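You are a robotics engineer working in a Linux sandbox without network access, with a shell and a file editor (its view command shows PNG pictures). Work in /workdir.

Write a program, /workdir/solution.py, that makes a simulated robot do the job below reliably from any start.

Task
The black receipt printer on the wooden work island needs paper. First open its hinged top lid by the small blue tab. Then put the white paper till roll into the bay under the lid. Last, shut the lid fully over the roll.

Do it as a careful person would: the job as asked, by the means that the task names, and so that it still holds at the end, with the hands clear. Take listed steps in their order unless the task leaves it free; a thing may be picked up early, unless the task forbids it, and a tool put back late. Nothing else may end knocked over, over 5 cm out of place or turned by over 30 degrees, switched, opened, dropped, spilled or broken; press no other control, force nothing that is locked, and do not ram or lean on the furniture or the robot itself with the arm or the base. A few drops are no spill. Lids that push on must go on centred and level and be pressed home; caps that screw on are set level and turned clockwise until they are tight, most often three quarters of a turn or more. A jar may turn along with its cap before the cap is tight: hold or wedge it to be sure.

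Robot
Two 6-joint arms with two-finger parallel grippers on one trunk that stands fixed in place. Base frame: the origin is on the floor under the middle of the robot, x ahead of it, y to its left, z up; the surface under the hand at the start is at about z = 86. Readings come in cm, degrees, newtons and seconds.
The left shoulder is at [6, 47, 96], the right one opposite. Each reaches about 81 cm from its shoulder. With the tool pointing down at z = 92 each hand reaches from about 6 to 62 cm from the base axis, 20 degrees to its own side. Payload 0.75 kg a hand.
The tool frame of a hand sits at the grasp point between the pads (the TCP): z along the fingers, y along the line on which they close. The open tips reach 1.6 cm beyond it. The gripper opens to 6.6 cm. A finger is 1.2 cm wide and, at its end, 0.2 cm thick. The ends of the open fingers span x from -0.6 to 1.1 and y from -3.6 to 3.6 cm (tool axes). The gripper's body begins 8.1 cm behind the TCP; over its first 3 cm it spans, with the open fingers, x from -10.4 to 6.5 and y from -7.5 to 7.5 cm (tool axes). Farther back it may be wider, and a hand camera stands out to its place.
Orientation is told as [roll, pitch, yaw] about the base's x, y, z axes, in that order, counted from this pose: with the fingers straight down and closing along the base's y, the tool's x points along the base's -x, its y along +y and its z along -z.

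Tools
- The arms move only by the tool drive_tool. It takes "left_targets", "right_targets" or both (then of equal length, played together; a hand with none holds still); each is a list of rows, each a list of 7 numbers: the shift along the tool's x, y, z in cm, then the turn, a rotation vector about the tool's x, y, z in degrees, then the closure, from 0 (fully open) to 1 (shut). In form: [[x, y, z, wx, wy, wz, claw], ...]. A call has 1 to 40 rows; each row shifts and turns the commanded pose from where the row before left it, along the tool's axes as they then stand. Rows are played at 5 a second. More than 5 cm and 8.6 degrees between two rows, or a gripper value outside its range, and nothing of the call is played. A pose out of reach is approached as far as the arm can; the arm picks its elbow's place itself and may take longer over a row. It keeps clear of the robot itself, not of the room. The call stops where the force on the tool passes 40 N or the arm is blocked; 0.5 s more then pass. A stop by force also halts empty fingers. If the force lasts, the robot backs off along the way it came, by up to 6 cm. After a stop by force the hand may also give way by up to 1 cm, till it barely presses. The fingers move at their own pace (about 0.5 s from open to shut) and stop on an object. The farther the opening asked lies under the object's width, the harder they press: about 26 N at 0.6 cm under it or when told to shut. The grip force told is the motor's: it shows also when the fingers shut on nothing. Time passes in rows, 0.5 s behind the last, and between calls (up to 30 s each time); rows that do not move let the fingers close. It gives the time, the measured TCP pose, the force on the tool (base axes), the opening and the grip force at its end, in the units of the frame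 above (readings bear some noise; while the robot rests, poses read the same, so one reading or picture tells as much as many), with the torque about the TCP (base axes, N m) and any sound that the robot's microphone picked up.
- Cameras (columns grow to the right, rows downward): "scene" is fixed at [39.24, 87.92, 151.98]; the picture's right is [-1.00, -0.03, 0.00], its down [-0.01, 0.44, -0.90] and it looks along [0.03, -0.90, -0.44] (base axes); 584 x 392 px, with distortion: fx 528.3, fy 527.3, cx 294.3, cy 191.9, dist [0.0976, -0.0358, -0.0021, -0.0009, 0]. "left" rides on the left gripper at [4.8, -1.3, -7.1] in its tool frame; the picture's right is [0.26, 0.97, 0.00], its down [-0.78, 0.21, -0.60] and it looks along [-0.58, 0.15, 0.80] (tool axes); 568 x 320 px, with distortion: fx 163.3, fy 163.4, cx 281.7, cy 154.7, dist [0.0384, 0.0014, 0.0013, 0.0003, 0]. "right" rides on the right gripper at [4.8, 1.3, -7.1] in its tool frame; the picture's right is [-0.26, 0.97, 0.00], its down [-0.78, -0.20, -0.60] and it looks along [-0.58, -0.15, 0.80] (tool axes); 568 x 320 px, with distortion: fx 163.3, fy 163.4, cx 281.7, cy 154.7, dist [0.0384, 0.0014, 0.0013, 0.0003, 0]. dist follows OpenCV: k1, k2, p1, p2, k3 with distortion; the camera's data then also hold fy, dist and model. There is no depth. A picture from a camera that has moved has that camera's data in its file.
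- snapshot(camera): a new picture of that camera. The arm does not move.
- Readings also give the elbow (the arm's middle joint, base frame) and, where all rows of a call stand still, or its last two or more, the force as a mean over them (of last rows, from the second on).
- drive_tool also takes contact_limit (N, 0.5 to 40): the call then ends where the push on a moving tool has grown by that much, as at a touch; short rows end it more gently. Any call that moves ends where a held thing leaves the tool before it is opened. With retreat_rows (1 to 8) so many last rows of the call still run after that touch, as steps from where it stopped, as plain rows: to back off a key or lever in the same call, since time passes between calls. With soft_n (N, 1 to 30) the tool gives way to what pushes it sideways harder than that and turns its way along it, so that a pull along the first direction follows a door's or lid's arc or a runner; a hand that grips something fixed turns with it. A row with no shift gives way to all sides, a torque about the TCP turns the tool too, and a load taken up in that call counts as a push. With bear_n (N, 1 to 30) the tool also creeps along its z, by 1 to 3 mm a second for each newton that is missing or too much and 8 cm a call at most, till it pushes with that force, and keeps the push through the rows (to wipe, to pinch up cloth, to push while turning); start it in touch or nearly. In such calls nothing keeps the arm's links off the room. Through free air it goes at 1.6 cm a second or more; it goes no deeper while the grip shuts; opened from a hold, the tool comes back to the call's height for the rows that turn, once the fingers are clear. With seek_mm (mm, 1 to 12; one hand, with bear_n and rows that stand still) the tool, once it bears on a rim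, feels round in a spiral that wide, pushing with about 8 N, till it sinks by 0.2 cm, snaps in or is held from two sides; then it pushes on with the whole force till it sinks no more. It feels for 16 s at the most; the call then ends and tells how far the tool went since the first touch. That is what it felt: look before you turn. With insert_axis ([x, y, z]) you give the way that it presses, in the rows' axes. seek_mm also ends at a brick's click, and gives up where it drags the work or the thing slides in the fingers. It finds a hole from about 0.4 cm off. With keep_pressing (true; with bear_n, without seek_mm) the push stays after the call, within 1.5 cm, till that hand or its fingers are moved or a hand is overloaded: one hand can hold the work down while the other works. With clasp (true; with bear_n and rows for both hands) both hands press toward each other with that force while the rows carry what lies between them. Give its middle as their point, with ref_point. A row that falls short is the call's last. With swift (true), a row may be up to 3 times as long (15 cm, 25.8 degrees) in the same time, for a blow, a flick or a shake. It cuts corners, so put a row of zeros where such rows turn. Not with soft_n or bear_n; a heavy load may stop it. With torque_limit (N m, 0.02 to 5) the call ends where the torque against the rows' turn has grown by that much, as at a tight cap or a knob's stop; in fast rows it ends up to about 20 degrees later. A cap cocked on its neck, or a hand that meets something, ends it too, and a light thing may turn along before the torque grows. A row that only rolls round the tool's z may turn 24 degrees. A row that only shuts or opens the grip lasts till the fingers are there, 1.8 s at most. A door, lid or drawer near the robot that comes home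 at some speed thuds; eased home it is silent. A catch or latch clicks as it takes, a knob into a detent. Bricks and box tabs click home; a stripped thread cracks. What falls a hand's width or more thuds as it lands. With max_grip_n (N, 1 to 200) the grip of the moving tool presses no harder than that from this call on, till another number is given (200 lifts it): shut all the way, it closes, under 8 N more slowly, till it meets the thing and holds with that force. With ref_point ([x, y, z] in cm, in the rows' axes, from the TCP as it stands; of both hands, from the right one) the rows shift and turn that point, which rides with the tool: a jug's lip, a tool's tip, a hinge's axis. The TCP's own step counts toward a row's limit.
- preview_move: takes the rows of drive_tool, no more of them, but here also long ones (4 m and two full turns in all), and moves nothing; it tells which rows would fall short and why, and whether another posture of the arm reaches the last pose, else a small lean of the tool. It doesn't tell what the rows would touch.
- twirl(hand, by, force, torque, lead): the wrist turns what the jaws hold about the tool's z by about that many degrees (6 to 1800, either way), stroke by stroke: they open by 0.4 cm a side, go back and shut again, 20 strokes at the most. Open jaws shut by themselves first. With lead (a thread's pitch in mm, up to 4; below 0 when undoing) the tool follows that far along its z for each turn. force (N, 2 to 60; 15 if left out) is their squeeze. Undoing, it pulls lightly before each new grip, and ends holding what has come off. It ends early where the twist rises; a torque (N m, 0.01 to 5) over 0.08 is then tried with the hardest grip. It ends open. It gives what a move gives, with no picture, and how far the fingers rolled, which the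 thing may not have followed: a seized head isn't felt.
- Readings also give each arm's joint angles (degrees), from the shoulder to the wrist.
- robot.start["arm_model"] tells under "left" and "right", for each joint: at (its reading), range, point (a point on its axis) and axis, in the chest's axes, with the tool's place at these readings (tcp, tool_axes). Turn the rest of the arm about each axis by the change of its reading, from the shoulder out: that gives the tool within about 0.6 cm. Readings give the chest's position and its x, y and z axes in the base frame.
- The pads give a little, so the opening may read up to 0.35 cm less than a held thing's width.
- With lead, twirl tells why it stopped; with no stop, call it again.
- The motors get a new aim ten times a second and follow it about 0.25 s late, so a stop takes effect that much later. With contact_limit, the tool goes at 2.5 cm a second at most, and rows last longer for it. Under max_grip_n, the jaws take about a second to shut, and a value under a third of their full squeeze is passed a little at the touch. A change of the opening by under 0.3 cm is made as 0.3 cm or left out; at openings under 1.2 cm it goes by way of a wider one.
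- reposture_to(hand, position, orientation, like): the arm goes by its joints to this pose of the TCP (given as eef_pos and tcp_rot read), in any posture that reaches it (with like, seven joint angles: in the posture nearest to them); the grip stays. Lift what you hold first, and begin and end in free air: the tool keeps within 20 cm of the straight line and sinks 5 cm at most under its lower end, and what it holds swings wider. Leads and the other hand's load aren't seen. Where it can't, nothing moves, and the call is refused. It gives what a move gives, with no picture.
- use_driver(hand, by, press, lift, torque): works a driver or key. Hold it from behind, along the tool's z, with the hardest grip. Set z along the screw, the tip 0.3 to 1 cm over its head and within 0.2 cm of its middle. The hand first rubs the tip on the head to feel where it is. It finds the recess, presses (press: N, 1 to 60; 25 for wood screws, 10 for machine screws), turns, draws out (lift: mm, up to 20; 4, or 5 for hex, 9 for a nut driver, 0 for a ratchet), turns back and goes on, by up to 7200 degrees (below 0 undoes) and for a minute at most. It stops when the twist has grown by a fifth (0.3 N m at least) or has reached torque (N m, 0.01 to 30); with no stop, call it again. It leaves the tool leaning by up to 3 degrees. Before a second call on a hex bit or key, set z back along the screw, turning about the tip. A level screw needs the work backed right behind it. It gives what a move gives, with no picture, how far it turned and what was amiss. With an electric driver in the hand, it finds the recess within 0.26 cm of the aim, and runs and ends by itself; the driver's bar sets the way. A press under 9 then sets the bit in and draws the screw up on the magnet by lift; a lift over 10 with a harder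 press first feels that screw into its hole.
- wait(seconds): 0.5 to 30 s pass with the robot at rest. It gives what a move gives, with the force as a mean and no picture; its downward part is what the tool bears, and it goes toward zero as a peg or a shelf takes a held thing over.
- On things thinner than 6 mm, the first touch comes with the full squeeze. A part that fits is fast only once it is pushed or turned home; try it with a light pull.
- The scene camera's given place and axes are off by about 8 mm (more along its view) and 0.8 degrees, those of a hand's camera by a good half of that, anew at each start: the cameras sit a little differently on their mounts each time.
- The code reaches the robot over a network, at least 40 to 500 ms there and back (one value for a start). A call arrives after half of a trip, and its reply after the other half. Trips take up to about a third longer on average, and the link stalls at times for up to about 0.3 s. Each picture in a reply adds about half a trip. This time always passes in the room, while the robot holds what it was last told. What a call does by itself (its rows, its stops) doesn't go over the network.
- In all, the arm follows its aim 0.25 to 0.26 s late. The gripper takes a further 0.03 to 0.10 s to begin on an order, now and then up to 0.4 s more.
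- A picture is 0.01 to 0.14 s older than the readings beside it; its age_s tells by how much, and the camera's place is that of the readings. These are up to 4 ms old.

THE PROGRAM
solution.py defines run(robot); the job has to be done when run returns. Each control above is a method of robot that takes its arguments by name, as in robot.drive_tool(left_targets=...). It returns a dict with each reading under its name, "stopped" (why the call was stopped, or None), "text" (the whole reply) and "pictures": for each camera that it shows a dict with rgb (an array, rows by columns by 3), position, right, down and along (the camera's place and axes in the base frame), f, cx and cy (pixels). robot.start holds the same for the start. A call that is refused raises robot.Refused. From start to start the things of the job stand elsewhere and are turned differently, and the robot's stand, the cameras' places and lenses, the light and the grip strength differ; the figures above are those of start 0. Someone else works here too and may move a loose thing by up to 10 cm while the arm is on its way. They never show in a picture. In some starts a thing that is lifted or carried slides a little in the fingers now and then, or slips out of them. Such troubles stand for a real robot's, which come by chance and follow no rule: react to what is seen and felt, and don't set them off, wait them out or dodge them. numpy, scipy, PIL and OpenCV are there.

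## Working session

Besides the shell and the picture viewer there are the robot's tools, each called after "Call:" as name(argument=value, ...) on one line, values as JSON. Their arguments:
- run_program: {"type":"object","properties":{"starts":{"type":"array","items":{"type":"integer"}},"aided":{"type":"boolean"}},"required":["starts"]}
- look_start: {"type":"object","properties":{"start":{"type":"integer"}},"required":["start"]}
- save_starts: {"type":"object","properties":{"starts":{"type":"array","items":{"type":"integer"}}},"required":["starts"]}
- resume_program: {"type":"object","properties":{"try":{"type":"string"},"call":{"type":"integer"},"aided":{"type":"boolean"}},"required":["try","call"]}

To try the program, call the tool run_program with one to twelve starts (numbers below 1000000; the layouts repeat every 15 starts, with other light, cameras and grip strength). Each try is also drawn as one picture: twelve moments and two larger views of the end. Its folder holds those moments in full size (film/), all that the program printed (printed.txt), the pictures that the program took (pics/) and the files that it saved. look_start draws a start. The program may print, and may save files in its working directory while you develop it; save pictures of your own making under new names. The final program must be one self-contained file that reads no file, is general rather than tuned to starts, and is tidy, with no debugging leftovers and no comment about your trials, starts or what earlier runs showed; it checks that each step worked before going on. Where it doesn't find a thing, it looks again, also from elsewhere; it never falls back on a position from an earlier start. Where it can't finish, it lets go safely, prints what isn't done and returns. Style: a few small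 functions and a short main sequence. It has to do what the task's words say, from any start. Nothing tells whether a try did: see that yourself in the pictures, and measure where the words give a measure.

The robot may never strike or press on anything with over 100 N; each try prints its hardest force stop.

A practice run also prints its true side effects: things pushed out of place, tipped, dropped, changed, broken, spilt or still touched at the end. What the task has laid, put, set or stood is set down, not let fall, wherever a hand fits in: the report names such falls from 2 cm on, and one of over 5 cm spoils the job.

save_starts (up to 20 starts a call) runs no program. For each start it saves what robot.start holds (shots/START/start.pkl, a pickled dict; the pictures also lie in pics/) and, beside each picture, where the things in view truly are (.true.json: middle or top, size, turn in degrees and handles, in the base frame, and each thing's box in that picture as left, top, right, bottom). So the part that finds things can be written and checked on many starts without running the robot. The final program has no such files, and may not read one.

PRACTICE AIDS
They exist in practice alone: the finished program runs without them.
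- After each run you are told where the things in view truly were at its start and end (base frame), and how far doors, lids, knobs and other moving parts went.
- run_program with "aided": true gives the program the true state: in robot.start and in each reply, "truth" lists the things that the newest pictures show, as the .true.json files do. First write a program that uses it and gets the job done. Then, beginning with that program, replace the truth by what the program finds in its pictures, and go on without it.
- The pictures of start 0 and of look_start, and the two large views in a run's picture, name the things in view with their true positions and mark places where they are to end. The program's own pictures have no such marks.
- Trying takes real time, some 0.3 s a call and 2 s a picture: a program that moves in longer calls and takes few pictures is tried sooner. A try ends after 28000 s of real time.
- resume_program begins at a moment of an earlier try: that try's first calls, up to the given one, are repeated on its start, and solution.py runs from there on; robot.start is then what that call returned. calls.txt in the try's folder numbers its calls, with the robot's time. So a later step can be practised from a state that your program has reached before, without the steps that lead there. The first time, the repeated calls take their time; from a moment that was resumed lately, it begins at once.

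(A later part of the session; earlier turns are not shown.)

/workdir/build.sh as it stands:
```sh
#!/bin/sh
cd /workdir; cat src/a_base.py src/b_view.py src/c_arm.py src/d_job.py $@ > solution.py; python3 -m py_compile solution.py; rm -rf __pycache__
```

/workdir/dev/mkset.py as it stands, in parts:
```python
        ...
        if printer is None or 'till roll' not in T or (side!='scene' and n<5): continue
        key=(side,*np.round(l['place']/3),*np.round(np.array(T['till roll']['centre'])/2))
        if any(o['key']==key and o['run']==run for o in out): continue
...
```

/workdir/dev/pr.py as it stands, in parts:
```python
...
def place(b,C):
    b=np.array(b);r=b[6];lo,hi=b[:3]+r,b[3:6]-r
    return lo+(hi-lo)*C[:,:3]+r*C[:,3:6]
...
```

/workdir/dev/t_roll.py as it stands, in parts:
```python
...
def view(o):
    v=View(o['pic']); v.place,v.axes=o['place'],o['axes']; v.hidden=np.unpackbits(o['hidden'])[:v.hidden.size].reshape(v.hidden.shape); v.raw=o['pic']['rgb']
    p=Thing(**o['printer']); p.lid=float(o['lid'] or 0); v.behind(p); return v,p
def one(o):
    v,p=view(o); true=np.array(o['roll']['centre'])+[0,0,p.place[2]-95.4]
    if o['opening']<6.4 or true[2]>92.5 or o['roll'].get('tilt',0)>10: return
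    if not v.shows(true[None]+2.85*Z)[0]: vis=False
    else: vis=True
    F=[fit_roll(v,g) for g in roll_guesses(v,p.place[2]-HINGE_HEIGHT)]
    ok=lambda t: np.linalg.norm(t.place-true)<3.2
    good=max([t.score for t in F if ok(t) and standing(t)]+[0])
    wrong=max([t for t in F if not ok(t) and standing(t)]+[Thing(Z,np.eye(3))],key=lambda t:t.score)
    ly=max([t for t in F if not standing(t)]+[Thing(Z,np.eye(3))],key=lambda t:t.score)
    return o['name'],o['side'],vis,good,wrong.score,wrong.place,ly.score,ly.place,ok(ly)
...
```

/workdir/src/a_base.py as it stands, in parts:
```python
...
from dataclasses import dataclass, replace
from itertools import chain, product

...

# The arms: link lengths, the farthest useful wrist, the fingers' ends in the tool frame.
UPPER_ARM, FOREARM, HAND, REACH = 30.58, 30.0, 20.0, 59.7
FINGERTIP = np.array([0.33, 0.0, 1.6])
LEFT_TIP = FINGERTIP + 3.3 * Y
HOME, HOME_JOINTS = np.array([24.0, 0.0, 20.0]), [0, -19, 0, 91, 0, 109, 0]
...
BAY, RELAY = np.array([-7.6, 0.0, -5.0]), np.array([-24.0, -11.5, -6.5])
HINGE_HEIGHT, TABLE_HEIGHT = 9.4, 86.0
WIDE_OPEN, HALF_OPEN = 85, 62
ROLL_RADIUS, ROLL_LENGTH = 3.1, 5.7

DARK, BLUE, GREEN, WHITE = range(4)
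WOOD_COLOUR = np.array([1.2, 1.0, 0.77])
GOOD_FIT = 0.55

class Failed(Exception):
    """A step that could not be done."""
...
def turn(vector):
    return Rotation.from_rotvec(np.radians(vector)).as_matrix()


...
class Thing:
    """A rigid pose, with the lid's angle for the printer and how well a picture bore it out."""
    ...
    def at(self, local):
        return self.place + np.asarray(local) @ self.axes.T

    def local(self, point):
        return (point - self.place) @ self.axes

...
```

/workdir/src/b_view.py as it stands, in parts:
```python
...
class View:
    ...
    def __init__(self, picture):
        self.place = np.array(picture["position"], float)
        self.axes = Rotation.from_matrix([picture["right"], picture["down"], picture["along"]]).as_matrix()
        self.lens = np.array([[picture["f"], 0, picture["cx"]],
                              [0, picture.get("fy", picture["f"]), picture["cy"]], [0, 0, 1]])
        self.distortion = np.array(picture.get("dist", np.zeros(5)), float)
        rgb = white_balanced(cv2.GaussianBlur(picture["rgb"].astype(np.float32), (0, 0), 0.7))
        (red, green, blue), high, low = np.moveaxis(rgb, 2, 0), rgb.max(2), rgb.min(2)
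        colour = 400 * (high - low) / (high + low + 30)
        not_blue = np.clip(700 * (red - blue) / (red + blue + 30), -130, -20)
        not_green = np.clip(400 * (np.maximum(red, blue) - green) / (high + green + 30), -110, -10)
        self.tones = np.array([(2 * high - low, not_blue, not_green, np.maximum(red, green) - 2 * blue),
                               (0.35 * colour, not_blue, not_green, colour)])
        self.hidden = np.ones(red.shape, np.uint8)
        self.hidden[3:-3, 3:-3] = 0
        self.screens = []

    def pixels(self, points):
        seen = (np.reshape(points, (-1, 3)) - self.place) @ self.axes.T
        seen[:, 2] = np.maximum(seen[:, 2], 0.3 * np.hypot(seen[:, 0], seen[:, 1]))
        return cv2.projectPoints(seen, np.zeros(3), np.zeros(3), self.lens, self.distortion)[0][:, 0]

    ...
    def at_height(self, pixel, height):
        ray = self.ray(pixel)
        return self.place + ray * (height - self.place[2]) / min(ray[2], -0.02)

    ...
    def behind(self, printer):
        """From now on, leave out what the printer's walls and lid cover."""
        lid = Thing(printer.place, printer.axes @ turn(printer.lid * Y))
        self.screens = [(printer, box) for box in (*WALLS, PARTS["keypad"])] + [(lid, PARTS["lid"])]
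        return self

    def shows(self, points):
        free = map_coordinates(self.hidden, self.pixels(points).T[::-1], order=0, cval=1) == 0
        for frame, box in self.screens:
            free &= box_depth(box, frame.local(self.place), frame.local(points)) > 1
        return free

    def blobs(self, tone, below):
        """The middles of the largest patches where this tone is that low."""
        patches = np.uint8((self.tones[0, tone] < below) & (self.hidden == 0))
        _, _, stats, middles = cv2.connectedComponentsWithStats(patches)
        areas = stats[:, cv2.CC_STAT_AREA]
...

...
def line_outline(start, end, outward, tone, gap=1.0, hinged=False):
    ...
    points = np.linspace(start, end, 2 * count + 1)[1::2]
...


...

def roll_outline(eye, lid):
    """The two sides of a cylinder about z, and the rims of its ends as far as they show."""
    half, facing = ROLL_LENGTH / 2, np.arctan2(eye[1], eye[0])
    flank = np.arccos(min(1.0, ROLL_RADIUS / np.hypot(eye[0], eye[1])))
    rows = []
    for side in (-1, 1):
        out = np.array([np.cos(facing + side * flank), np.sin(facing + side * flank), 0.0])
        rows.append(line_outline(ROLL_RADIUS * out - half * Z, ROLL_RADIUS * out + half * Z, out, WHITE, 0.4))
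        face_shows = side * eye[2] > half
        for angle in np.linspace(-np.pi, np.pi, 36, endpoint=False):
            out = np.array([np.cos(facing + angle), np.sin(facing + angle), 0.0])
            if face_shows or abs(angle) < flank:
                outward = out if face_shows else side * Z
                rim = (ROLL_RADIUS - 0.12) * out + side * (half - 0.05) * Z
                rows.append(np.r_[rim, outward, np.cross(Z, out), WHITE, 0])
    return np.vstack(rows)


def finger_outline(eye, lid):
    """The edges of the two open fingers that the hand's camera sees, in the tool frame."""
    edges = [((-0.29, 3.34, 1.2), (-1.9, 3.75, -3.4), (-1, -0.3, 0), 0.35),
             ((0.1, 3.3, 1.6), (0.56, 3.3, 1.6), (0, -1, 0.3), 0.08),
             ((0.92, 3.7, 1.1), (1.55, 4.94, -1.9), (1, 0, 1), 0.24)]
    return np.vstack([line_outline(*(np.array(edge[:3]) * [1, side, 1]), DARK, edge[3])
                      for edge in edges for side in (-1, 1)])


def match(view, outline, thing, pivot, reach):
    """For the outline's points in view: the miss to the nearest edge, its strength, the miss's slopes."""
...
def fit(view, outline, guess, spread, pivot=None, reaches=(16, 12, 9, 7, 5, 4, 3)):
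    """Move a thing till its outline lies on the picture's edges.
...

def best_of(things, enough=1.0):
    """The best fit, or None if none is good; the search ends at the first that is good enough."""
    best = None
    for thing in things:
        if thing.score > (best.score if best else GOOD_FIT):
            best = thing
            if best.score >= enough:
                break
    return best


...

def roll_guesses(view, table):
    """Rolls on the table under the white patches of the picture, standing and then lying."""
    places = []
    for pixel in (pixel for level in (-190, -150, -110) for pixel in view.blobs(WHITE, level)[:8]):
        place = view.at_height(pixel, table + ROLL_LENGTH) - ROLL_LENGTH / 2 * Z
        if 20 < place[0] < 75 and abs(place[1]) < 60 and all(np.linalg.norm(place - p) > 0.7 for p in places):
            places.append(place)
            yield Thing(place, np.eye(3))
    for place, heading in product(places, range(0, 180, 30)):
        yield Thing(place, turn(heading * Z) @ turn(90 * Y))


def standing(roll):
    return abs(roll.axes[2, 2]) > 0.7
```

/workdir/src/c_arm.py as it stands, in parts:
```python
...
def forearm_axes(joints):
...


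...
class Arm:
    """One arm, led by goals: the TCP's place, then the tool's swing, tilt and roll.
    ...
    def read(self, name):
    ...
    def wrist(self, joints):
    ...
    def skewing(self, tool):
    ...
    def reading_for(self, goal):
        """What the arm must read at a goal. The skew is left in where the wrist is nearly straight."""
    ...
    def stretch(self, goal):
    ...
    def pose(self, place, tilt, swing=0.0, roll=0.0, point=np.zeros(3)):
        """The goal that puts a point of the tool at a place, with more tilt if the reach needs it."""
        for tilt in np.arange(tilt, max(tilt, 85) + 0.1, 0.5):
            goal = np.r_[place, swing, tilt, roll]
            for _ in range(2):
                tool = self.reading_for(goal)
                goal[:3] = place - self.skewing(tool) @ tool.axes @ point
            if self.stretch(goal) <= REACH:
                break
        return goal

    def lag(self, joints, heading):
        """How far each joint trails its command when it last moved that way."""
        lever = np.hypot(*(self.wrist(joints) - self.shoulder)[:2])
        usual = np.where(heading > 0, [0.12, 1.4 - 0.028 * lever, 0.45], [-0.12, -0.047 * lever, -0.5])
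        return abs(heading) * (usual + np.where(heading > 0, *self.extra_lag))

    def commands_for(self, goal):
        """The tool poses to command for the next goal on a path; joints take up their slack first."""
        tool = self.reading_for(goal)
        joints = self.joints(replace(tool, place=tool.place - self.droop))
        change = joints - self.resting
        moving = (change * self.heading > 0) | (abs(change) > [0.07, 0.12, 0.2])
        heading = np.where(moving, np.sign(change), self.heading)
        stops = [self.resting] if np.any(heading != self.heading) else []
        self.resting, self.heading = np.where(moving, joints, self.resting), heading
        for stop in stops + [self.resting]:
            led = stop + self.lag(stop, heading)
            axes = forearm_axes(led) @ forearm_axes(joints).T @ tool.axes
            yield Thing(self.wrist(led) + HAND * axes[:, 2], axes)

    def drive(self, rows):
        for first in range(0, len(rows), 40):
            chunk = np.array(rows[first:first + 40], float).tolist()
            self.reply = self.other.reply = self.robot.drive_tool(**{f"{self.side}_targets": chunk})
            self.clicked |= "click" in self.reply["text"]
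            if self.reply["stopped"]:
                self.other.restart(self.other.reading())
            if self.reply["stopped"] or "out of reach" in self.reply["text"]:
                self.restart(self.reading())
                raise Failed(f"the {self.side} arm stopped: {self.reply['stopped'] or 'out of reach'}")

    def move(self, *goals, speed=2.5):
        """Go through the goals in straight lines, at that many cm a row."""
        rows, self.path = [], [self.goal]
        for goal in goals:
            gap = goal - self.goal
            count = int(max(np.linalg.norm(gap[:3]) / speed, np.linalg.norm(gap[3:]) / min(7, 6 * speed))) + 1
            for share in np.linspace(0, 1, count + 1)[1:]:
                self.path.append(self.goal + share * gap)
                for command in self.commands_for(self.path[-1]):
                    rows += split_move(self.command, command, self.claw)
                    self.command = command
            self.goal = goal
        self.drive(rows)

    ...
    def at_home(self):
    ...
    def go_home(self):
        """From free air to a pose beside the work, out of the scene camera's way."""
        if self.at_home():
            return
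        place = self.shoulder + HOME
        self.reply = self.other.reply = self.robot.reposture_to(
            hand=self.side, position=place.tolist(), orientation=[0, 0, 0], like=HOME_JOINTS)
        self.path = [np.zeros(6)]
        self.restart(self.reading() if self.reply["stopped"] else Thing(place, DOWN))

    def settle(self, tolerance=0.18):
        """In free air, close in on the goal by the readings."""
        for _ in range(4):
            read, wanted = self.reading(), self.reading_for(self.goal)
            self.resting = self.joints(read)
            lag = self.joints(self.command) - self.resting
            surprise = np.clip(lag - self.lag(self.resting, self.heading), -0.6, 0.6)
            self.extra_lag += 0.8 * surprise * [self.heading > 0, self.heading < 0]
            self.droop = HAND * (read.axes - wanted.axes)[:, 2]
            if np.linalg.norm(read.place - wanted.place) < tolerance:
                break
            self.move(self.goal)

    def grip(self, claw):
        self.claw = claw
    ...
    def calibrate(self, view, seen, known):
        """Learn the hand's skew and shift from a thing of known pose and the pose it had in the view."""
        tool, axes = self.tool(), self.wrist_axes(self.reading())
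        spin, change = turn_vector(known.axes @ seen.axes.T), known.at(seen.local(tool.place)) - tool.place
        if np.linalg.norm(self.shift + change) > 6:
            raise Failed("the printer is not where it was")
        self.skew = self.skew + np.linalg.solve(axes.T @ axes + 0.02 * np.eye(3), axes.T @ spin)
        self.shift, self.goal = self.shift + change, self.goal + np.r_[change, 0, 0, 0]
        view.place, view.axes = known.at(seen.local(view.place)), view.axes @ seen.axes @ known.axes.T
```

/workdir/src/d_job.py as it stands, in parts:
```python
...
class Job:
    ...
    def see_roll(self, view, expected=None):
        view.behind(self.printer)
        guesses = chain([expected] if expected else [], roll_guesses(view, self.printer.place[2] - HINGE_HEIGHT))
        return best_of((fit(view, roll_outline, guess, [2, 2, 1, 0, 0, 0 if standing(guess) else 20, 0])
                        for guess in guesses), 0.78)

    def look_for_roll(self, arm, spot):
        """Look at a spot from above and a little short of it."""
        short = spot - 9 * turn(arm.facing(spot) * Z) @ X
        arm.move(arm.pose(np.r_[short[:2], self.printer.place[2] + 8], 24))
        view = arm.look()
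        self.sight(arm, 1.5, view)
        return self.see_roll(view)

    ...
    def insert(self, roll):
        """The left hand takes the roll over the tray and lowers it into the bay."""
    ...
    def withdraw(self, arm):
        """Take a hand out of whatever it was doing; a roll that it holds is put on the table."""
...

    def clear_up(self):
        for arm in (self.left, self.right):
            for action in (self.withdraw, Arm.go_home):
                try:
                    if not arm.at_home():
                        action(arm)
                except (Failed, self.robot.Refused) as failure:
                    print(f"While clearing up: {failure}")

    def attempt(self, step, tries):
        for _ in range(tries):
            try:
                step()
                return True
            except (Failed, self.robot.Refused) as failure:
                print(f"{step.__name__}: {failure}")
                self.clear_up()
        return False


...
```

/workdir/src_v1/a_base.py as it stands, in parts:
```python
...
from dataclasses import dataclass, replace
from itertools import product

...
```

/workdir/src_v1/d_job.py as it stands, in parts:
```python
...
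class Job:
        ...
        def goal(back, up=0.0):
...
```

```bash
cd /workdir && python3 - <<'E'
import re
s=open('src/b_view.py').read()
s=s.replace("(0.35 * colour, not_blue, not_green, colour)])","(0.35 * colour, not_blue, not_green, 3 * (red - blue))])")
old=s[s.index("def roll_outline"):s.index("def finger_outline")]
new='''def roll_outline(eye, lid):
    """The two sides of a cylinder about z, its rims as far as they show, and the hole in its end."""
    half, facing = ROLL_LENGTH / 2, np.arctan2(eye[1], eye[0])
    flank = np.arccos(min(1.0, ROLL_RADIUS / np.hypot(eye[0], eye[1])))
    rows = []
    for side in (-1, 1):
        out = np.array([np.cos(facing + side * flank), np.sin(facing + side * flank), 0.0])
        rows.append(line_outline(ROLL_RADIUS * out - half * Z, ROLL_RADIUS * out + half * Z, out, WHITE, 0.5))
        face_shows = side * eye[2] > half
        for index, angle in enumerate(np.linspace(-np.pi, np.pi, 36, endpoint=False)):
            out = np.array([np.cos(facing + angle), np.sin(facing + angle), 0.0])
            if face_shows or abs(angle) < flank:
                rim = (ROLL_RADIUS - 0.12) * out + side * (half - 0.05) * Z
                rows.append(np.r_[rim, out if face_shows else side * Z, np.cross(Z, out), WHITE, 0])
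            if face_shows and index % 3 == 0:
                rows.append(np.r_[CORE_RADIUS * out + side * half * Z, -out, np.cross(Z, out), WHITE, 0])
    return np.vstack(rows)


'''
s=s.replace(old,new)
open('src/b_view.py','w').write(s)
a=open('src/a_base.py').read()
a=a.replace("ROLL_RADIUS, ROLL_LENGTH = 3.1, 5.7","ROLL_RADIUS, CORE_RADIUS, ROLL_LENGTH = 3.1, 0.6, 5.7")
open('src/a_base.py','w').write(a)
m=open('dev/mkset.py').read()
m=m.replace("        key=(side","        if '015_start13' in run or ('016_start0' in run and n>29): continue\n        key=(side")
open('dev/mkset.py','w').write(m)
E
python3 dev/mkset.py; cat > dev/t_roll2.py <<'E'
import sys; sys.path.insert(0,'/workdir/dev')
from t_roll import *
def one2(o):
    v,p=view(o); true=np.array(o['roll']['centre'])+[0,0,p.place[2]-95.4]
    g=Thing(true,np.eye(3)); 
    t=max((fit(v,roll_outline,x,[2,2,1,0,0,0,0]) for x in [g]+[h for h in roll_guesses(v,p.place[2]-9.4) if standing(h) and np.linalg.norm(h.place-true)<5]),key=lambda t:t.score)
    if t.score<.55: return
    ring=np.array([turn(a*Z)@X*1.9+2.85*Z for a in range(0,360,30)]); P=t.at(ring); P=P[v.shows(P)]
    if not len(P): return
    px=v.pixels(P); w=map_coordinates(v.tones[0,WHITE],px.T[::-1],order=1)
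    rows=roll_outline(t.local(v.place),0); hole=np.linalg.norm(rows[:,:2],axis=1)<1
    m,st,sl=match(v,lambda e,l:np.vstack([rows[hole]]*3) if hole.any() else rows[:0],t,t.place,3)
    hm=np.median(m/np.linalg.norm(sl[:,:3],axis=1)) if len(m) else np.nan
    return o['name'],o['side'],t.score,np.median(w),hm,o['opening']<6.4, abs(p.local(true)-BAY).max()<3
R=[r for r in Pool(2).map(one2,S) if r]
print('white',np.percentile([r[3] for r in R],[0,10,50,90,97,100]),[(r[0],int(r[3]),r[5],bool(r[6])) for r in sorted(R,key=lambda r:-r[3])[:10]])
print('hole miss',np.nanpercentile([r[4] for r in R if r[1]!='scene'],[10,50,90]))
for f,n in ((lambda r:r[1]=='scene','scene'),(lambda r:r[1]!='scene' and not r[5],'hand'),(lambda r:r[5],'held'),(lambda r:r[6],'bay')): print(n,np.percentile([r[2] for r in R if f(r)],[0,10,50,90]))
E
export OMP_NUM_THREADS=1 OPENBLAS_NUM_THREADS=1; python3 dev/t_roll2.py; python3 dev/t_roll.py
```

```text
193 {'name': 'till roll', 'centre': [41.5, -5.6, 88.8], 'size': [6.2, 6.2, 5.7], 'yaw': -68.0, 'tilt': 0, 'foot_top_z': [86.0, 91.7]}
white [-310.03 -280.87 -235.14 -190.24 -157.71  -96.85] [('016_start10:23', -96, False, True), ('015_start1:26', -99, False, True), ('016_start2:14', -143, False, False), ('016_start2:8', -155, False, False), ('016_start0:10', -157, False, False), ('016_start2:40', -157, False, False), ('016_start10:17', -166, False, False), ('015_start5:26', -169, False, True), ('016_start10:15', -169, False, False), ('014_start1:9', -171, False, False)]
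hole miss [0.03 0.06 0.09]
scene [0.6  0.86 0.91 0.92]
hand [0.56 0.76 0.88 0.91]
hand 130 good pct [0.   0.79 0.8  0.85 0.89 0.91]
  low  [('016_start10:17', 0.0), ('016_start2:14', 0.73), ('016_start2:46', 0.75), ('016_start0:10', 0.75), ('016_start2:27', 0.76), ('016_start2:26', 0.77), ('016_start3:23', 0.79), ('015_start5:21', 0.8)]
  wrong [('014_start1:13', 0.57, [56.0, -24.0, 88.0]), ('016_start12:10', 0.55, [63.0, 4.0, 88.0]), ('016_start10:9', 0.53, [61.0, 3.0, 87.0]), ('015_start1:23', 0.52, [73.0, 23.0, 86.0]), ('016_start3:35', 0.51, [59.0, 13.0, 89.0])]
  lying [('016_start10:12', 0.71, False), ('015_start5:26', 0.71, True), ('016_start12:15', 0.71, False), ('016_start12:10', 0.7, False), ('016_start2:42', 0.66, False), ('016_start12:11', 0.66, False), ('016_start0:26', 0.63, True), ('016_start5:37', 0.63, False)]
scene 21 good pct [0.   0.31 0.76 0.89 0.91 0.92]
  low  [('016_start0:13', 0.0), ('016_start2:41', 0.34), ('015_start5:22', 0.86), ('016_start12:4', 0.88), ('016_start12:9', 0.88), ('016_start0:4', 0.9), ('016_start2:17', 0.91), ('016_start2:25', 0.91)]
  wrong [('016_start10:4', 0.61, [41.0, 11.0, 87.0]), ('016_start10:19', 0.61, [41.0, 11.0, 87.0]), ('015_start1:4', 0.59, [42.0, 1.0, 88.0]), ('014_start1:4', 0.57, [42.0, 1.0, 88.0]), ('015_start1:22', 0.56, [42.0, 1.0, 88.0])]
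  lying [('015_start5:22', 0.82, False), ('014_start1:4', 0.69, False), ('015_start1:4', 0.69, False), ('016_start10:4', 0.69, False), ('016_start10:19', 0.69, False), ('015_start1:22', 0.67, False), ('014_start5:4', 0.67, True), ('016_start2:4', 0.65, True)]Traceback (most recent call last):
  File "/workdir/dev/t_roll2.py", line 18, in <module>
    for f,n in ((lambda r:r[1]=='scene','scene'),(lambda r:r[1]!='scene' and not r[5],'hand'),(lambda r:r[5],'held'),(lambda r:r[6],'bay')): print(n,np.percentile([r[2] for r in R if f(r)],[0,10,50,90]))
                                                                                                                                                     ~~~~~~~~~~~~~^^^^^^^^^^^^^^^^^^^^^^^^^^^^^^^^^^^^^^^^
    return _quantile_unchecked(
        a, q, axis, out, overwrite_input, method, keepdims, weights)
    return _ureduce(a,
                    func=_quantile_ureduce_func,
    ...<5 lines>...
                    overwrite_input=overwrite_input,
                    method=method)
    r = func(a, **kwargs)
    result = _quantile(arr,
                       quantiles=q,
    ...<2 lines>...
                       out=out,
                       weights=wgt)
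    slices_having_nans = np.isnan(arr[-1, ...])
                                  ~~~^^^^^^^^^
IndexError: index -1 is out of bounds for axis 0 with size 0
```

```bash
cd /workdir && python3 - <<'E'
def sub(f,*pairs):
    s=open(f).read()
    for a,b in pairs:
        if isinstance(a,tuple): a=s[s.index(a[0]):s.index(a[1])]
        assert s.count(a)==1,(f,a,s.count(a))
        s=s.replace(a,b)
    open(f,'w').write(s)
open('/workdir/dev/ed.py','w').write('''def sub(f,*pairs):
    s=open(f).read()
    for a,b in pairs:
        if isinstance(a,tuple): a=s[s.index(a[0]):s.index(a[1],s.index(a[0]))]
        assert s.count(a)==1,(f,a,s.count(a))
        s=s.replace(a,b)
    open(f,'w').write(s)
''')
sub('src/a_base.py',("3.1, 0.6, 5.7","3.1, 0.55, 5.7"),
("""# The arms: link lengths, the farthest useful wrist, the fingers' ends in the tool frame.
UPPER_ARM, FOREARM, HAND, REACH = 30.58, 30.0, 20.0, 59.7
""","""# The arms: link lengths, the wrist's distance from the shoulder, the fingers' ends in the tool frame.
UPPER_ARM, FOREARM, HAND = 30.58, 30.0, 20.0
STRETCHED, REACH = 55.5, 59.6
"""),
("GOOD_FIT = 0.55","GOOD_FIT, GOOD_ROLL_FIT = 0.55, 0.66"))
sub('src/c_arm.py',
(("        for tilt in np.arange(tilt","    def lag("),'''        goal = np.r_[place, swing, tilt, roll]
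        for _ in range(12):
            tool, before = self.reading_for(goal), goal.copy()
            goal[:3] = place - self.skewing(tool) @ tool.axes @ point
            goal[4] = np.clip(goal[4] + 3 * (self.stretch(goal) - REACH), tilt, max(tilt, 85))
            if np.allclose(goal, before, atol=0.03):
                break
        return goal

'''),
(("    def commands_for(","    def drive("),'''    def commands_for(self, goal, stair):
        """The tool poses to command for the next goal on a path.

        Near full stretch, the friction of a shoulder and an elbow that turn against each other reads
        as a force that would stop the arm. There they move in turns, in stairs that go up first.
        """
        tool = self.reading_for(goal)
        change = self.joints(replace(tool, place=tool.place - self.droop)) - self.resting
        stretched = self.stretch(goal) > STRETCHED
        if stretched and abs(change[2]) < 0.8:
            change -= change[2] * np.array([0, -0.5, 1])
        change *= (change * self.heading > 0) | (abs(change) > [0.07, 0.12, 0.2])
        count, steps = 1, [change]
        if stretched and change[1] * change[2] < 0:
            count = int(abs(change[1:]).min() / stair) + 1
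            steps = np.array([change < 0, [0, 0, 0], change > 0, [0, 0, 0]]) * change / count
        for _ in range(count):
            hand = forearm_axes(self.resting + change / count).T @ tool.axes
            for step in steps:
                for joints in self.lead(step, stretched):
                    axes = forearm_axes(joints) @ hand
                    yield Thing(self.wrist(joints) + HAND * axes[:, 2], axes)

    def lead(self, step, stretched):
        """The joint angles to command for a step; joints that turn back take up their slack first."""
        heading = np.where(step, np.sign(step), self.heading)
        if stretched and step[1:].any():
            heading[1:] = np.sign(step[1:].sum())
        stops = [self.resting] if np.any(heading != self.heading) else []
        self.resting, self.heading = self.resting + step, heading
        return [stop + self.lag(stop, heading) for stop in stops + [self.resting]]

'''),
("self.commands_for(self.path[-1]):","self.commands_for(self.path[-1], speed):"),
("""        place = self.shoulder + HOME
""","""        place, excess = self.shoulder + HOME, self.stretch(self.goal) - STRETCHED
        if excess > 0:
            self.move(self.goal - np.r_[1.1 * excess * turn(self.facing(self.goal[:3]) * Z) @ X, 0, 0, 0])
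"""),
("""                break
            self.move(self.goal)
""","""                break
            self.move(self.goal, speed=0.7)
"""),
("""            raise Failed("the printer is not where it was")
""","""            self.skew, self.shift, self.goal = 0 * self.skew, 0 * self.shift, self.goal - np.r_[self.shift, 0, 0, 0]
            raise Failed("the printer is not where it was")
"""))
sub('src/b_view.py',
('''def best_of(things, enough=1.0):''','''def best_of(things, enough=1.0, least=GOOD_FIT):'''),
("(best.score if best else GOOD_FIT)","(best.score if best else least)"),
(("def roll_guesses","def standing"),'''def roll_places(view, table):
    """Where rolls on the table would be, under the white patches of the picture."""
    places = []
    for pixel in (pixel for level in (-190, -150, -110, -80) for pixel in view.blobs(WHITE, level)[:8]):
        place = view.at_height(pixel, table + ROLL_LENGTH) - ROLL_LENGTH / 2 * Z
        if 20 < place[0] < 75 and abs(place[1]) < 60 and all(np.linalg.norm(place - p) > 0.7 for p in places):
            places.append(place)
    return places


def fit_roll(view, guess):
    """A fit that counts only if it keeps near the height of the guess and is white on top."""
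    roll = fit(view, roll_outline, guess, [2, 2, 1, 0, 0, 0 if standing(guess) else 20, 0])
    top = roll.place + [turn(angle * Z) @ [1.5, 0, ROLL_LENGTH / 2] for angle in range(0, 360, 40)]
    tones = map_coordinates(view.tones[0, WHITE], view.pixels(top).T[::-1], order=0)[view.shows(top)]
    white = np.sum(tones < (-70 if standing(guess) else -120)) > 0.7 * len(tones)
    return roll if white and abs(roll.place[2] - guess.place[2]) < 3.5 else replace(roll, score=0.0)


def spot_roll(view, table, expected=None):
    """The roll in a view: as it is expected, else standing anywhere, else lying."""
    places = roll_places(view, table)
    upright = (Thing(place, np.eye(3)) for place in places)
    lying = (Thing(place, turn(angle * Z) @ turn(90 * Y)) for place in places for angle in range(0, 180, 30))
    for guesses in ([expected] if expected else [], upright, lying):
        roll = best_of((fit_roll(view, guess) for guess in guesses), 0.82, GOOD_ROLL_FIT)
        if roll:
            return roll
    return None


'''))
sub('src/a_base.py',("from itertools import chain, product","from itertools import product"))
sub('src/d_job.py',
(("        view.behind(self.printer)\n","    def look_for_roll"),'''        return spot_roll(view.behind(self.printer), self.printer.place[2] - HINGE_HEIGHT, expected)

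'''),
(("    def clear_up","    def attempt"),'''    def clear_up(self, arm):
        """Get a hand home and empty; it leaves its place only once it has drawn clear."""
        for _ in range(4):
            try:
                if not arm.at_home():
                    self.withdraw(arm)
                    arm.go_home()
                return True
            except (Failed, self.robot.Refused) as failure:
                print(f"While clearing up: {failure}")
        return False

'''),
("""                self.clear_up()
""","""                if not all([self.clear_up(self.left), self.clear_up(self.right)]):
                    break
"""))
sub('dev/t_roll.py',
("    F=[fit_roll(v,g) for g in roll_guesses(v,p.place[2]-HINGE_HEIGHT)]","    P=roll_places(v,p.place[2]-HINGE_HEIGHT); F=[fit_roll(v,Thing(q,a)) for q in P for a in [np.eye(3)]+[turn(h*Z)@turn(90*Y) for h in range(0,180,30)]]"))
E
export OMP_NUM_THREADS=1 OPENBLAS_NUM_THREADS=1; time python3 dev/t_roll.py; cat dev/dry.py
```

```text
hand 130 good pct [0.   0.79 0.8  0.85 0.89 0.91]
  low  [('016_start10:17', 0.0), ('016_start2:46', 0.74), ('016_start2:14', 0.75), ('016_start0:10', 0.75), ('016_start2:27', 0.76), ('016_start2:26', 0.78), ('016_start3:23', 0.79), ('016_start0:7', 0.8)]
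  wrong [('016_start0:26', 0.54, [60.0, -61.0, 89.0]), ('016_start10:9', 0.53, [61.0, 3.0, 87.0]), ('015_start5:6', 0.5, [63.0, -1.0, 90.0]), ('016_start10:23', 0.48, [74.0, 44.0, 87.0]), ('015_start1:10', 0.47, [62.0, -4.0, 88.0])]
  lying [('016_start12:15', 0.71, False), ('016_start12:11', 0.66, False), ('016_start0:26', 0.63, True), ('016_start0:14', 0.63, True), ('016_start2:45', 0.63, False), ('016_start12:12', 0.61, False), ('016_start3:6', 0.61, False), ('015_start5:16', 0.6, True)]
scene 21 good pct [0.   0.   0.69 0.89 0.91 0.92]
  low  [('016_start0:13', 0.0), ('016_start2:41', 0.0), ('015_start5:22', 0.86), ('016_start12:4', 0.88), ('016_start12:9', 0.88), ('016_start0:4', 0.9), ('016_start2:17', 0.91), ('016_start2:25', 0.91)]
  wrong [('016_start10:19', 0.61, [41.0, 11.0, 87.0]), ('016_start10:4', 0.59, [41.0, 11.0, 87.0]), ('014_start1:4', 0.57, [42.0, 1.0, 88.0]), ('015_start1:22', 0.56, [42.0, 1.0, 88.0]), ('015_start1:4', 0.55, [42.0, 1.0, 88.0])]
  lying [('014_start1:4', 0.69, False), ('015_start1:4', 0.69, False), ('015_start1:22', 0.69, False), ('014_start5:4', 0.67, True), ('016_start10:19', 0.67, False), ('016_start10:4', 0.66, True), ('016_start2:4', 0.65, True), ('016_start2:9', 0.65, True)]
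"""Kinematic dry run: singularities, reach, joint limits."""
import sys,pickle,inspect
open('/workdir/tmp/all.py','w').write(''.join(open(f'/workdir/src/{f}.py').read() for f in ('a_base','b_view','c_arm','d_job')))
exec(compile(open('/workdir/tmp/all.py').read(),'/workdir/tmp/all.py','exec'))
np.set_printoptions(precision=1, suppress=True, linewidth=200)
class R:
    def __init__(s):
        s.start=pickle.load(open('/workdir/shots/1/start.pkl','rb')); s.r=dict(s.start); s.r['stopped']=None; s.r['text']='click'; s.track=[]; s.q={}
    def put(s,side,t):
        s.r[side+'_eef_pos']=t.place; s.r[side+'_tcp_rot']=Rotation.from_matrix(t.axes@DOWN).as_euler('xyz',degrees=True)
    def reposture_to(s,hand,position,orientation,like):
        s.put(hand,Thing(np.array(position),DOWN)); s.q.pop(hand,None); return dict(s.r)
    def drive_tool(s,**k):
        side='left' if 'left_targets' in k else 'right'; arm=getattr(s.job,side); rows=k[side+'_targets']
        t=s.cmd.get(side) if s.q.get(side) is not None else arm.reading()
        Q=[]
        for r in rows:
            t=Thing(t.at(r[:3]),t.axes@turn(r[3:6]))
            j=arm.joints(t); M=forearm_axes(j).T@t.axes@np.diag([1,1,1])
            a,b,c=Rotation.from_matrix(M).as_euler('ZYZ',degrees=True)
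            last=s.q.get(side,np.array([0,100,0]))
            opts=[np.array([a,b,c]),np.array([(a+360)%360-180,-b,(c+360)%360-180])]
            q=min(opts,key=lambda o:abs(o[0]-last[0]))
            side_off=np.degrees(np.arcsin(M[1,2]))
            if abs(q[1])<1.5: q[0]=last[0]
            Q.append([*q,side_off,np.linalg.norm(t.at(-HAND*Z)-arm.shoulder),abs(q[0]-last[0])]); s.q[side]=q
        s.cmd[side]=t; Q=np.array(Q)
        fr=[f for f in inspect.stack() if f.function not in('drive_tool','drive','move','rise','settle','grip')][0]
        bad=(abs(Q[:,1])<10)&(abs(Q[:,3])>0.5)
        if V or bad.any() or Q[:,4].max()>60.1 or abs(Q[:,0]).max()>100 or Q[:,5].max()>25: print('   ',side,fr.function,'line',fr.code_context[0].strip()[:70],'q45 end',Q[-1,:2],'minq5',abs(Q[:,1]).min().round(1),'maxq4',abs(Q[:,0]).max().round(),'dq4',Q[:,5].max().round(),'stretch',Q[:,4].max().round(1),'tilt',arm.goal[4].round(),'BAD' if bad.any() else '')
        g=arm.reading_for(arm.goal); s.put(side,g)
        s.r[side+'_opening']=6.1 if rows[-1][6]==1 else 6.6
        return dict(s.r)
V=len(sys.argv)>1
import warnings; warnings.simplefilter('ignore')
for H,roll in (((65.4,.9),(40,-20)),((70.4,5.9),(53.5,-20)),((70.4,10.9),(50,-11)),((65.4,10.9),(45,-12)),((65.4,15.9),(38,-23.6)),((65.4,5.9),(40,-11.4)))[:2 if V else 9]:
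    print(H,roll)
    r=R(); r.cmd={}; job=Job(r); r.job=job
    def fp(lid): job.printer=Thing(np.r_[H,95.4],np.eye(3),lid); return True
    job.find_printer=fp; job.sight=lambda *a,**k:True
    job.see_roll=lambda v,e=None:e or Thing(np.r_[roll,88.85],np.eye(3))
    job.see_held=lambda arm,held:(held,None); job.scene=lambda:None
    Arm.look=lambda s:None; Arm.settle=lambda s,t=0:None
    job.open_lid(); job.load_roll()
    try: job.shut_lid()
    except Failed as f: print(f)
real	2m3.108s
user	3m35.532s
sys	0m1.434s
```

```bash
cd /workdir && ./build.sh dev/debug.py && python3 - <<'E'
import sys; sys.path.insert(0,'/workdir/dev')
from env import *
class R(Fake):
    def drive_tool(s,**k):
        s.rows=list(k.values())[0]; r=dict(s.start); r['stopped']=None; r['text']=''; return r
r=R(); a=Arm(r,'left'); a.other=Arm(r,'right')
g=a.pose(np.array([44,0,102.]),33,-10); a.move(g); print(a.resting)
t=time.time(); g=a.pose(np.array([58.1,-.6,101.6]),33,-10,point=np.array([0,0,2.])); print(g,a.stretch(g),time.time()-t)
old=a.lead
def lead(step,st):
    o=old(step,st); print('  ',step,a.heading,[x.round(1) for x in o]); return o
a.lead=lead
a.move(g,speed=1.2)
print('down'); a.move(a.pose(np.array([58.1,-.6,93]),33,-10,point=np.array([0,0,2.])),speed=.8)
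E
```

```text
[-48.87  40.24  50.85]
[ 57.25   0.5  103.04 -10.    43.88   0.  ] 59.59997243767645 0.0033028125762939453
   [ 0.86  1.   -1.5 ] [ 1.  1. -1.] [array([-48.7,  40.2,  50.3]), array([-47.9,  41.2,  48.8])]
   [ 0.84  1.06 -1.61] [ 1.  1. -1.] [array([-47. ,  42.3,  47.2])]
   [ 0.    0.   -1.73] [ 1. -1. -1.] [array([-47. ,  39.9,  47.2]), array([-47. ,  39.9,  45.5])]
   [ 0.  0. -0.] [ 1. -1. -1.] [array([-47. ,  39.9,  45.5])]
   [ 0.82  1.13 -0.  ] [1. 1. 1.] [array([-47. ,  42.3,  46.5]), array([-46.2,  43.4,  46.5])]
   [ 0.  0. -0.] [1. 1. 1.] [array([-46.2,  43.4,  46.5])]
   [ 0.    0.   -1.86] [ 1. -1. -1.] [array([-46.2,  41. ,  45.5]), array([-46.2,  41. ,  43.6])]
   [ 0.  0. -0.] [ 1. -1. -1.] [array([-46.2,  41. ,  43.6])]
   [ 0.81  1.2  -0.  ] [1. 1. 1.] [array([-46.2,  43.4,  44.6]), array([-45.4,  44.6,  44.6])]
   [ 0.  0. -0.] [1. 1. 1.] [array([-45.4,  44.6,  44.6])]
   [ 0.  0. -1.] [ 1. -1. -1.] [array([-45.4,  42.2,  43.6]), array([-45.4,  42.2,  42.6])]
   [ 0.  0. -0.] [ 1. -1. -1.] [array([-45.4,  42.2,  42.6])]
   [ 0.39  0.64 -0.  ] [1. 1. 1.] [array([-45.4,  44.6,  43.6]), array([-45. ,  45.2,  43.6])]
   [ 0.  0. -0.] [1. 1. 1.] [array([-45. ,  45.2,  43.6])]
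   [ 0.  0. -1.] [ 1. -1. -1.] [array([-45. ,  42.8,  42.6]), array([-45. ,  42.8,  41.6])]
   [ 0.  0. -0.] [ 1. -1. -1.] [array([-45. ,  42.8,  41.6])]
   [ 0.39  0.64 -0.  ] [1. 1. 1.] [array([-45. ,  45.2,  42.6]), array([-44.6,  45.9,  42.6])]
   [ 0.  0. -0.] [1. 1. 1.] [array([-44.6,  45.9,  42.6])]
   [ 0.    0.   -1.08] [ 1. -1. -1.] [array([-44.6,  43.5,  41.6]), array([-44.6,  43.5,  40.6])]
   [ 0.  0. -0.] [ 1. -1. -1.] [array([-44.6,  43.5,  40.6])]
   [ 0.38  0.68 -0.  ] [1. 1. 1.] [array([-44.6,  45.9,  41.5]), array([-44.2,  46.5,  41.5])]
   [ 0.  0. -0.] [1. 1. 1.] [array([-44.2,  46.5,  41.5])]
   [ 0.    0.   -1.08] [ 1. -1. -1.] [array([-44.2,  44.1,  40.6]), array([-44.2,  44.1,  39.5])]
   [ 0.  0. -0.] [ 1. -1. -1.] [array([-44.2,  44.1,  39.5])]
   [ 0.38  0.68 -0.  ] [1. 1. 1.] [array([-44.2,  46.5,  40.4]), array([-43.9,  47.2,  40.4])]
   [ 0.  0. -0.] [1. 1. 1.] [array([-43.9,  47.2,  40.4])]
   [ 0.    0.   -1.18] [ 1. -1. -1.] [array([-43.9,  44.8,  39.5]), array([-43.9,  44.8,  38.3])]
   [ 0.  0. -0.] [ 1. -1. -1.] [array([-43.9,  44.8,  38.3])]
   [ 0.37  0.73 -0.  ] [1. 1. 1.] [array([-43.9,  47.2,  39.2]), array([-43.5,  47.9,  39.2])]
   [ 0.  0. -0.] [1. 1. 1.] [array([-43.5,  47.9,  39.2])]
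   [ 0.    0.   -1.18] [ 1. -1. -1.] [array([-43.5,  45.5,  38.3]), array([-43.5,  45.5,  37.1])]
   [ 0.  0. -0.] [ 1. -1. -1.] [array([-43.5,  45.5,  37.1])]
   [ 0.37  0.73 -0.  ] [1. 1. 1.] [array([-43.5,  47.9,  38.1]), array([-43.1,  48.7,  38.1])]
   [ 0.  0. -0.] [1. 1. 1.] [array([-43.1,  48.7,  38.1])]
   [ 0.   0.  -1.3] [ 1. -1. -1.] [array([-43.1,  46.3,  37.1]), array([-43.1,  46.3,  35.8])]
   [ 0.  0. -0.] [ 1. -1. -1.] [array([-43.1,  46.3,  35.8])]
   [ 0.37  0.79 -0.  ] [1. 1. 1.] [array([-43.1,  48.7,  36.8]), array([-42.7,  49.4,  36.8])]
   [ 0.  0. -0.] [1. 1. 1.] [array([-42.7,  49.4,  36.8])]
   [ 0.   0.  -1.3] [ 1. -1. -1.] [array([-42.7,  47. ,  35.8]), array([-42.7,  47. ,  34.5])]
   [ 0.  0. -0.] [ 1. -1. -1.] [array([-42.7,  47. ,  34.5])]
   [ 0.37  0.79 -0.  ] [1. 1. 1.] [array([-42.7,  49.4,  35.5]), array([-42.4,  50.2,  35.5])]
   [ 0.  0. -0.] [1. 1. 1.] [array([-42.4,  50.2,  35.5])]
   [ 0.    0.   -1.44] [ 1. -1. -1.] [array([-42.4,  47.8,  34.5]), array([-42.4,  47.8,  33.1])]
   [ 0.  0. -0.] [ 1. -1. -1.] [array([-42.4,  47.8,  33.1])]
   [ 0.36  0.86 -0.  ] [1. 1. 1.] [array([-42.4,  50.2,  34. ]), array([-42. ,  51.1,  34. ])]
   [ 0.  0. -0.] [1. 1. 1.] [array([-42. ,  51.1,  34. ])]
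   [ 0.    0.   -1.44] [ 1. -1. -1.] [array([-42. ,  48.7,  33.1]), array([-42. ,  48.7,  31.7])]
   [ 0.  0. -0.] [ 1. -1. -1.] [array([-42. ,  48.7,  31.7])]
   [ 0.36  0.86 -0.  ] [1. 1. 1.] [array([-42. ,  51.1,  32.6]), array([-41.7,  51.9,  32.6])]
   [ 0.  0. -0.] [1. 1. 1.] [array([-41.7,  51.9,  32.6])]
   [ 0.    0.   -1.62] [ 1. -1. -1.] [array([-41.7,  49.5,  31.7]), array([-41.7,  49.5,  30. ])]
   [ 0.  0. -0.] [ 1. -1. -1.] [array([-41.7,  49.5,  30. ])]
   [ 0.35  0.96 -0.  ] [1. 1. 1.] [array([-41.7,  51.9,  31. ]), array([-41.3,  52.9,  31. ])]
   [ 0.  0. -0.] [1. 1. 1.] [array([-41.3,  52.9,  31. ])]
   [ 0.    0.   -1.62] [ 1. -1. -1.] [array([-41.3,  50.5,  30. ]), array([-41.3,  50.5,  28.4])]
   [ 0.  0. -0.] [ 1. -1. -1.] [array([-41.3,  50.5,  28.4])]
   [ 0.35  0.96 -0.  ] [1. 1. 1.] [array([-41.3,  52.9,  29.4]), array([-41. ,  53.8,  29.4])]
   [ 0.  0. -0.] [1. 1. 1.] [array([-41. ,  53.8,  29.4])]
   [ 0.    0.   -1.87] [ 1. -1. -1.] [array([-41. ,  51.4,  28.4]), array([-41. ,  51.4,  26.5])]
   [ 0.  0. -0.] [ 1. -1. -1.] [array([-41. ,  51.4,  26.5])]
   [ 0.34  1.08 -0.  ] [1. 1. 1.] [array([-41. ,  53.8,  27.5]), array([-40.6,  54.9,  27.5])]
   [ 0.  0. -0.] [1. 1. 1.] [array([-40.6,  54.9,  27.5])]
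   [ 0.    0.   -1.87] [ 1. -1. -1.] [array([-40.6,  52.5,  26.5]), array([-40.6,  52.5,  24.7])]
   [ 0.  0. -0.] [ 1. -1. -1.] [array([-40.6,  52.5,  24.7])]
   [ 0.34  1.08 -0.  ] [1. 1. 1.] [array([-40.6,  54.9,  25.6]), array([-40.3,  56. ,  25.6])]
   [ 0.  0. -0.] [1. 1. 1.] [array([-40.3,  56. ,  25.6])]
   [ 0.    0.   -1.51] [ 1. -1. -1.] [array([-40.3,  53.5,  24.7]), array([-40.3,  53.5,  23.2])]
   [ 0.  0. -0.] [ 1. -1. -1.] [array([-40.3,  53.5,  23.2])]
   [ 0.22  0.85 -0.  ] [1. 1. 1.] [array([-40.3,  56. ,  24.1]), array([-40.1,  56.8,  24.1])]
   [ 0.  0. -0.] [1. 1. 1.] [array([-40.1,  56.8,  24.1])]
   [ 0.    0.   -1.51] [ 1. -1. -1.] [array([-40.1,  54.4,  23.2]), array([-40.1,  54.4,  21.6])]
   [ 0.  0. -0.] [ 1. -1. -1.] [array([-40.1,  54.4,  21.6])]
   [ 0.22  0.85 -0.  ] [1. 1. 1.] [array([-40.1,  56.8,  22.6]), array([-39.8,  57.7,  22.6])]
   [ 0.  0. -0.] [1. 1. 1.] [array([-39.8,  57.7,  22.6])]
   [ 0.    0.   -1.51] [ 1. -1. -1.] [array([-39.8,  55.2,  21.6]), array([-39.8,  55.2,  20.1])]
   [ 0.  0. -0.] [ 1. -1. -1.] [array([-39.8,  55.2,  20.1])]
   [ 0.22  0.85 -0.  ] [1. 1. 1.] [array([-39.8,  57.7,  21.1]), array([-39.6,  58.5,  21.1])]
   [ 0.  0. -0.] [1. 1. 1.] [array([-39.6,  58.5,  21.1])]
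down
   [-0.    0.61  0.  ] [1. 1. 1.] [array([-39.6,  59.1,  21.1])]
   [-0.08  0.61  0.  ] [-1.  1.  1.] [array([-39.9,  59.1,  21.1]), array([-39.9,  59.7,  21.1])]
   [-0.04  0.12  0.99] [-1.  1.  1.] [array([-40. ,  59.8,  22.1])]
   [-0.04  0.62  0.  ] [-1.  1.  1.] [array([-40. ,  60.5,  22.1])]
   [-0.04  0.62  0.  ] [-1.  1.  1.] [array([-40.1,  61.1,  22.1])]
   [-0.04  0.62  0.  ] [-1.  1.  1.] [array([-40.1,  61.7,  22.1])]
   [-0.04  0.62  0.  ] [-1.  1.  1.] [array([-40.2,  62.3,  22.1])]
   [-0.04  0.62  0.  ] [-1.  1.  1.] [array([-40.2,  62.9,  22.1])]
   [-0.04  0.63  0.  ] [-1.  1.  1.] [array([-40.2,  63.5,  22.1])]
   [-0.04  0.63  0.  ] [-1.  1.  1.] [array([-40.3,  64.2,  22.1])]
   [-0.02  0.   -0.49] [-1. -1. -1.] [array([-40.3,  61.7,  21.1]), array([-40.3,  61.7,  20.6])]
   [-0.  0. -0.] [-1. -1. -1.] [array([-40.3,  61.7,  20.6])]
   [-0.    0.56 -0.  ] [-1.  1.  1.] [array([-40.3,  64.2,  21.6]), array([-40.3,  64.7,  21.6])]
   [-0.  0. -0.] [-1.  1.  1.] [array([-40.3,  64.7,  21.6])]
   [-0.02  0.   -0.49] [-1. -1. -1.] [array([-40.3,  62.2,  20.6]), array([-40.3,  62.2,  20.1])]
   [-0.  0. -0.] [-1. -1. -1.] [array([-40.3,  62.2,  20.1])]
   [-0.    0.56 -0.  ] [-1.  1.  1.] [array([-40.3,  64.7,  21.1]), array([-40.3,  65.3,  21.1])]
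   [-0.  0. -0.] [-1.  1.  1.] [array([-40.3,  65.3,  21.1])]
```

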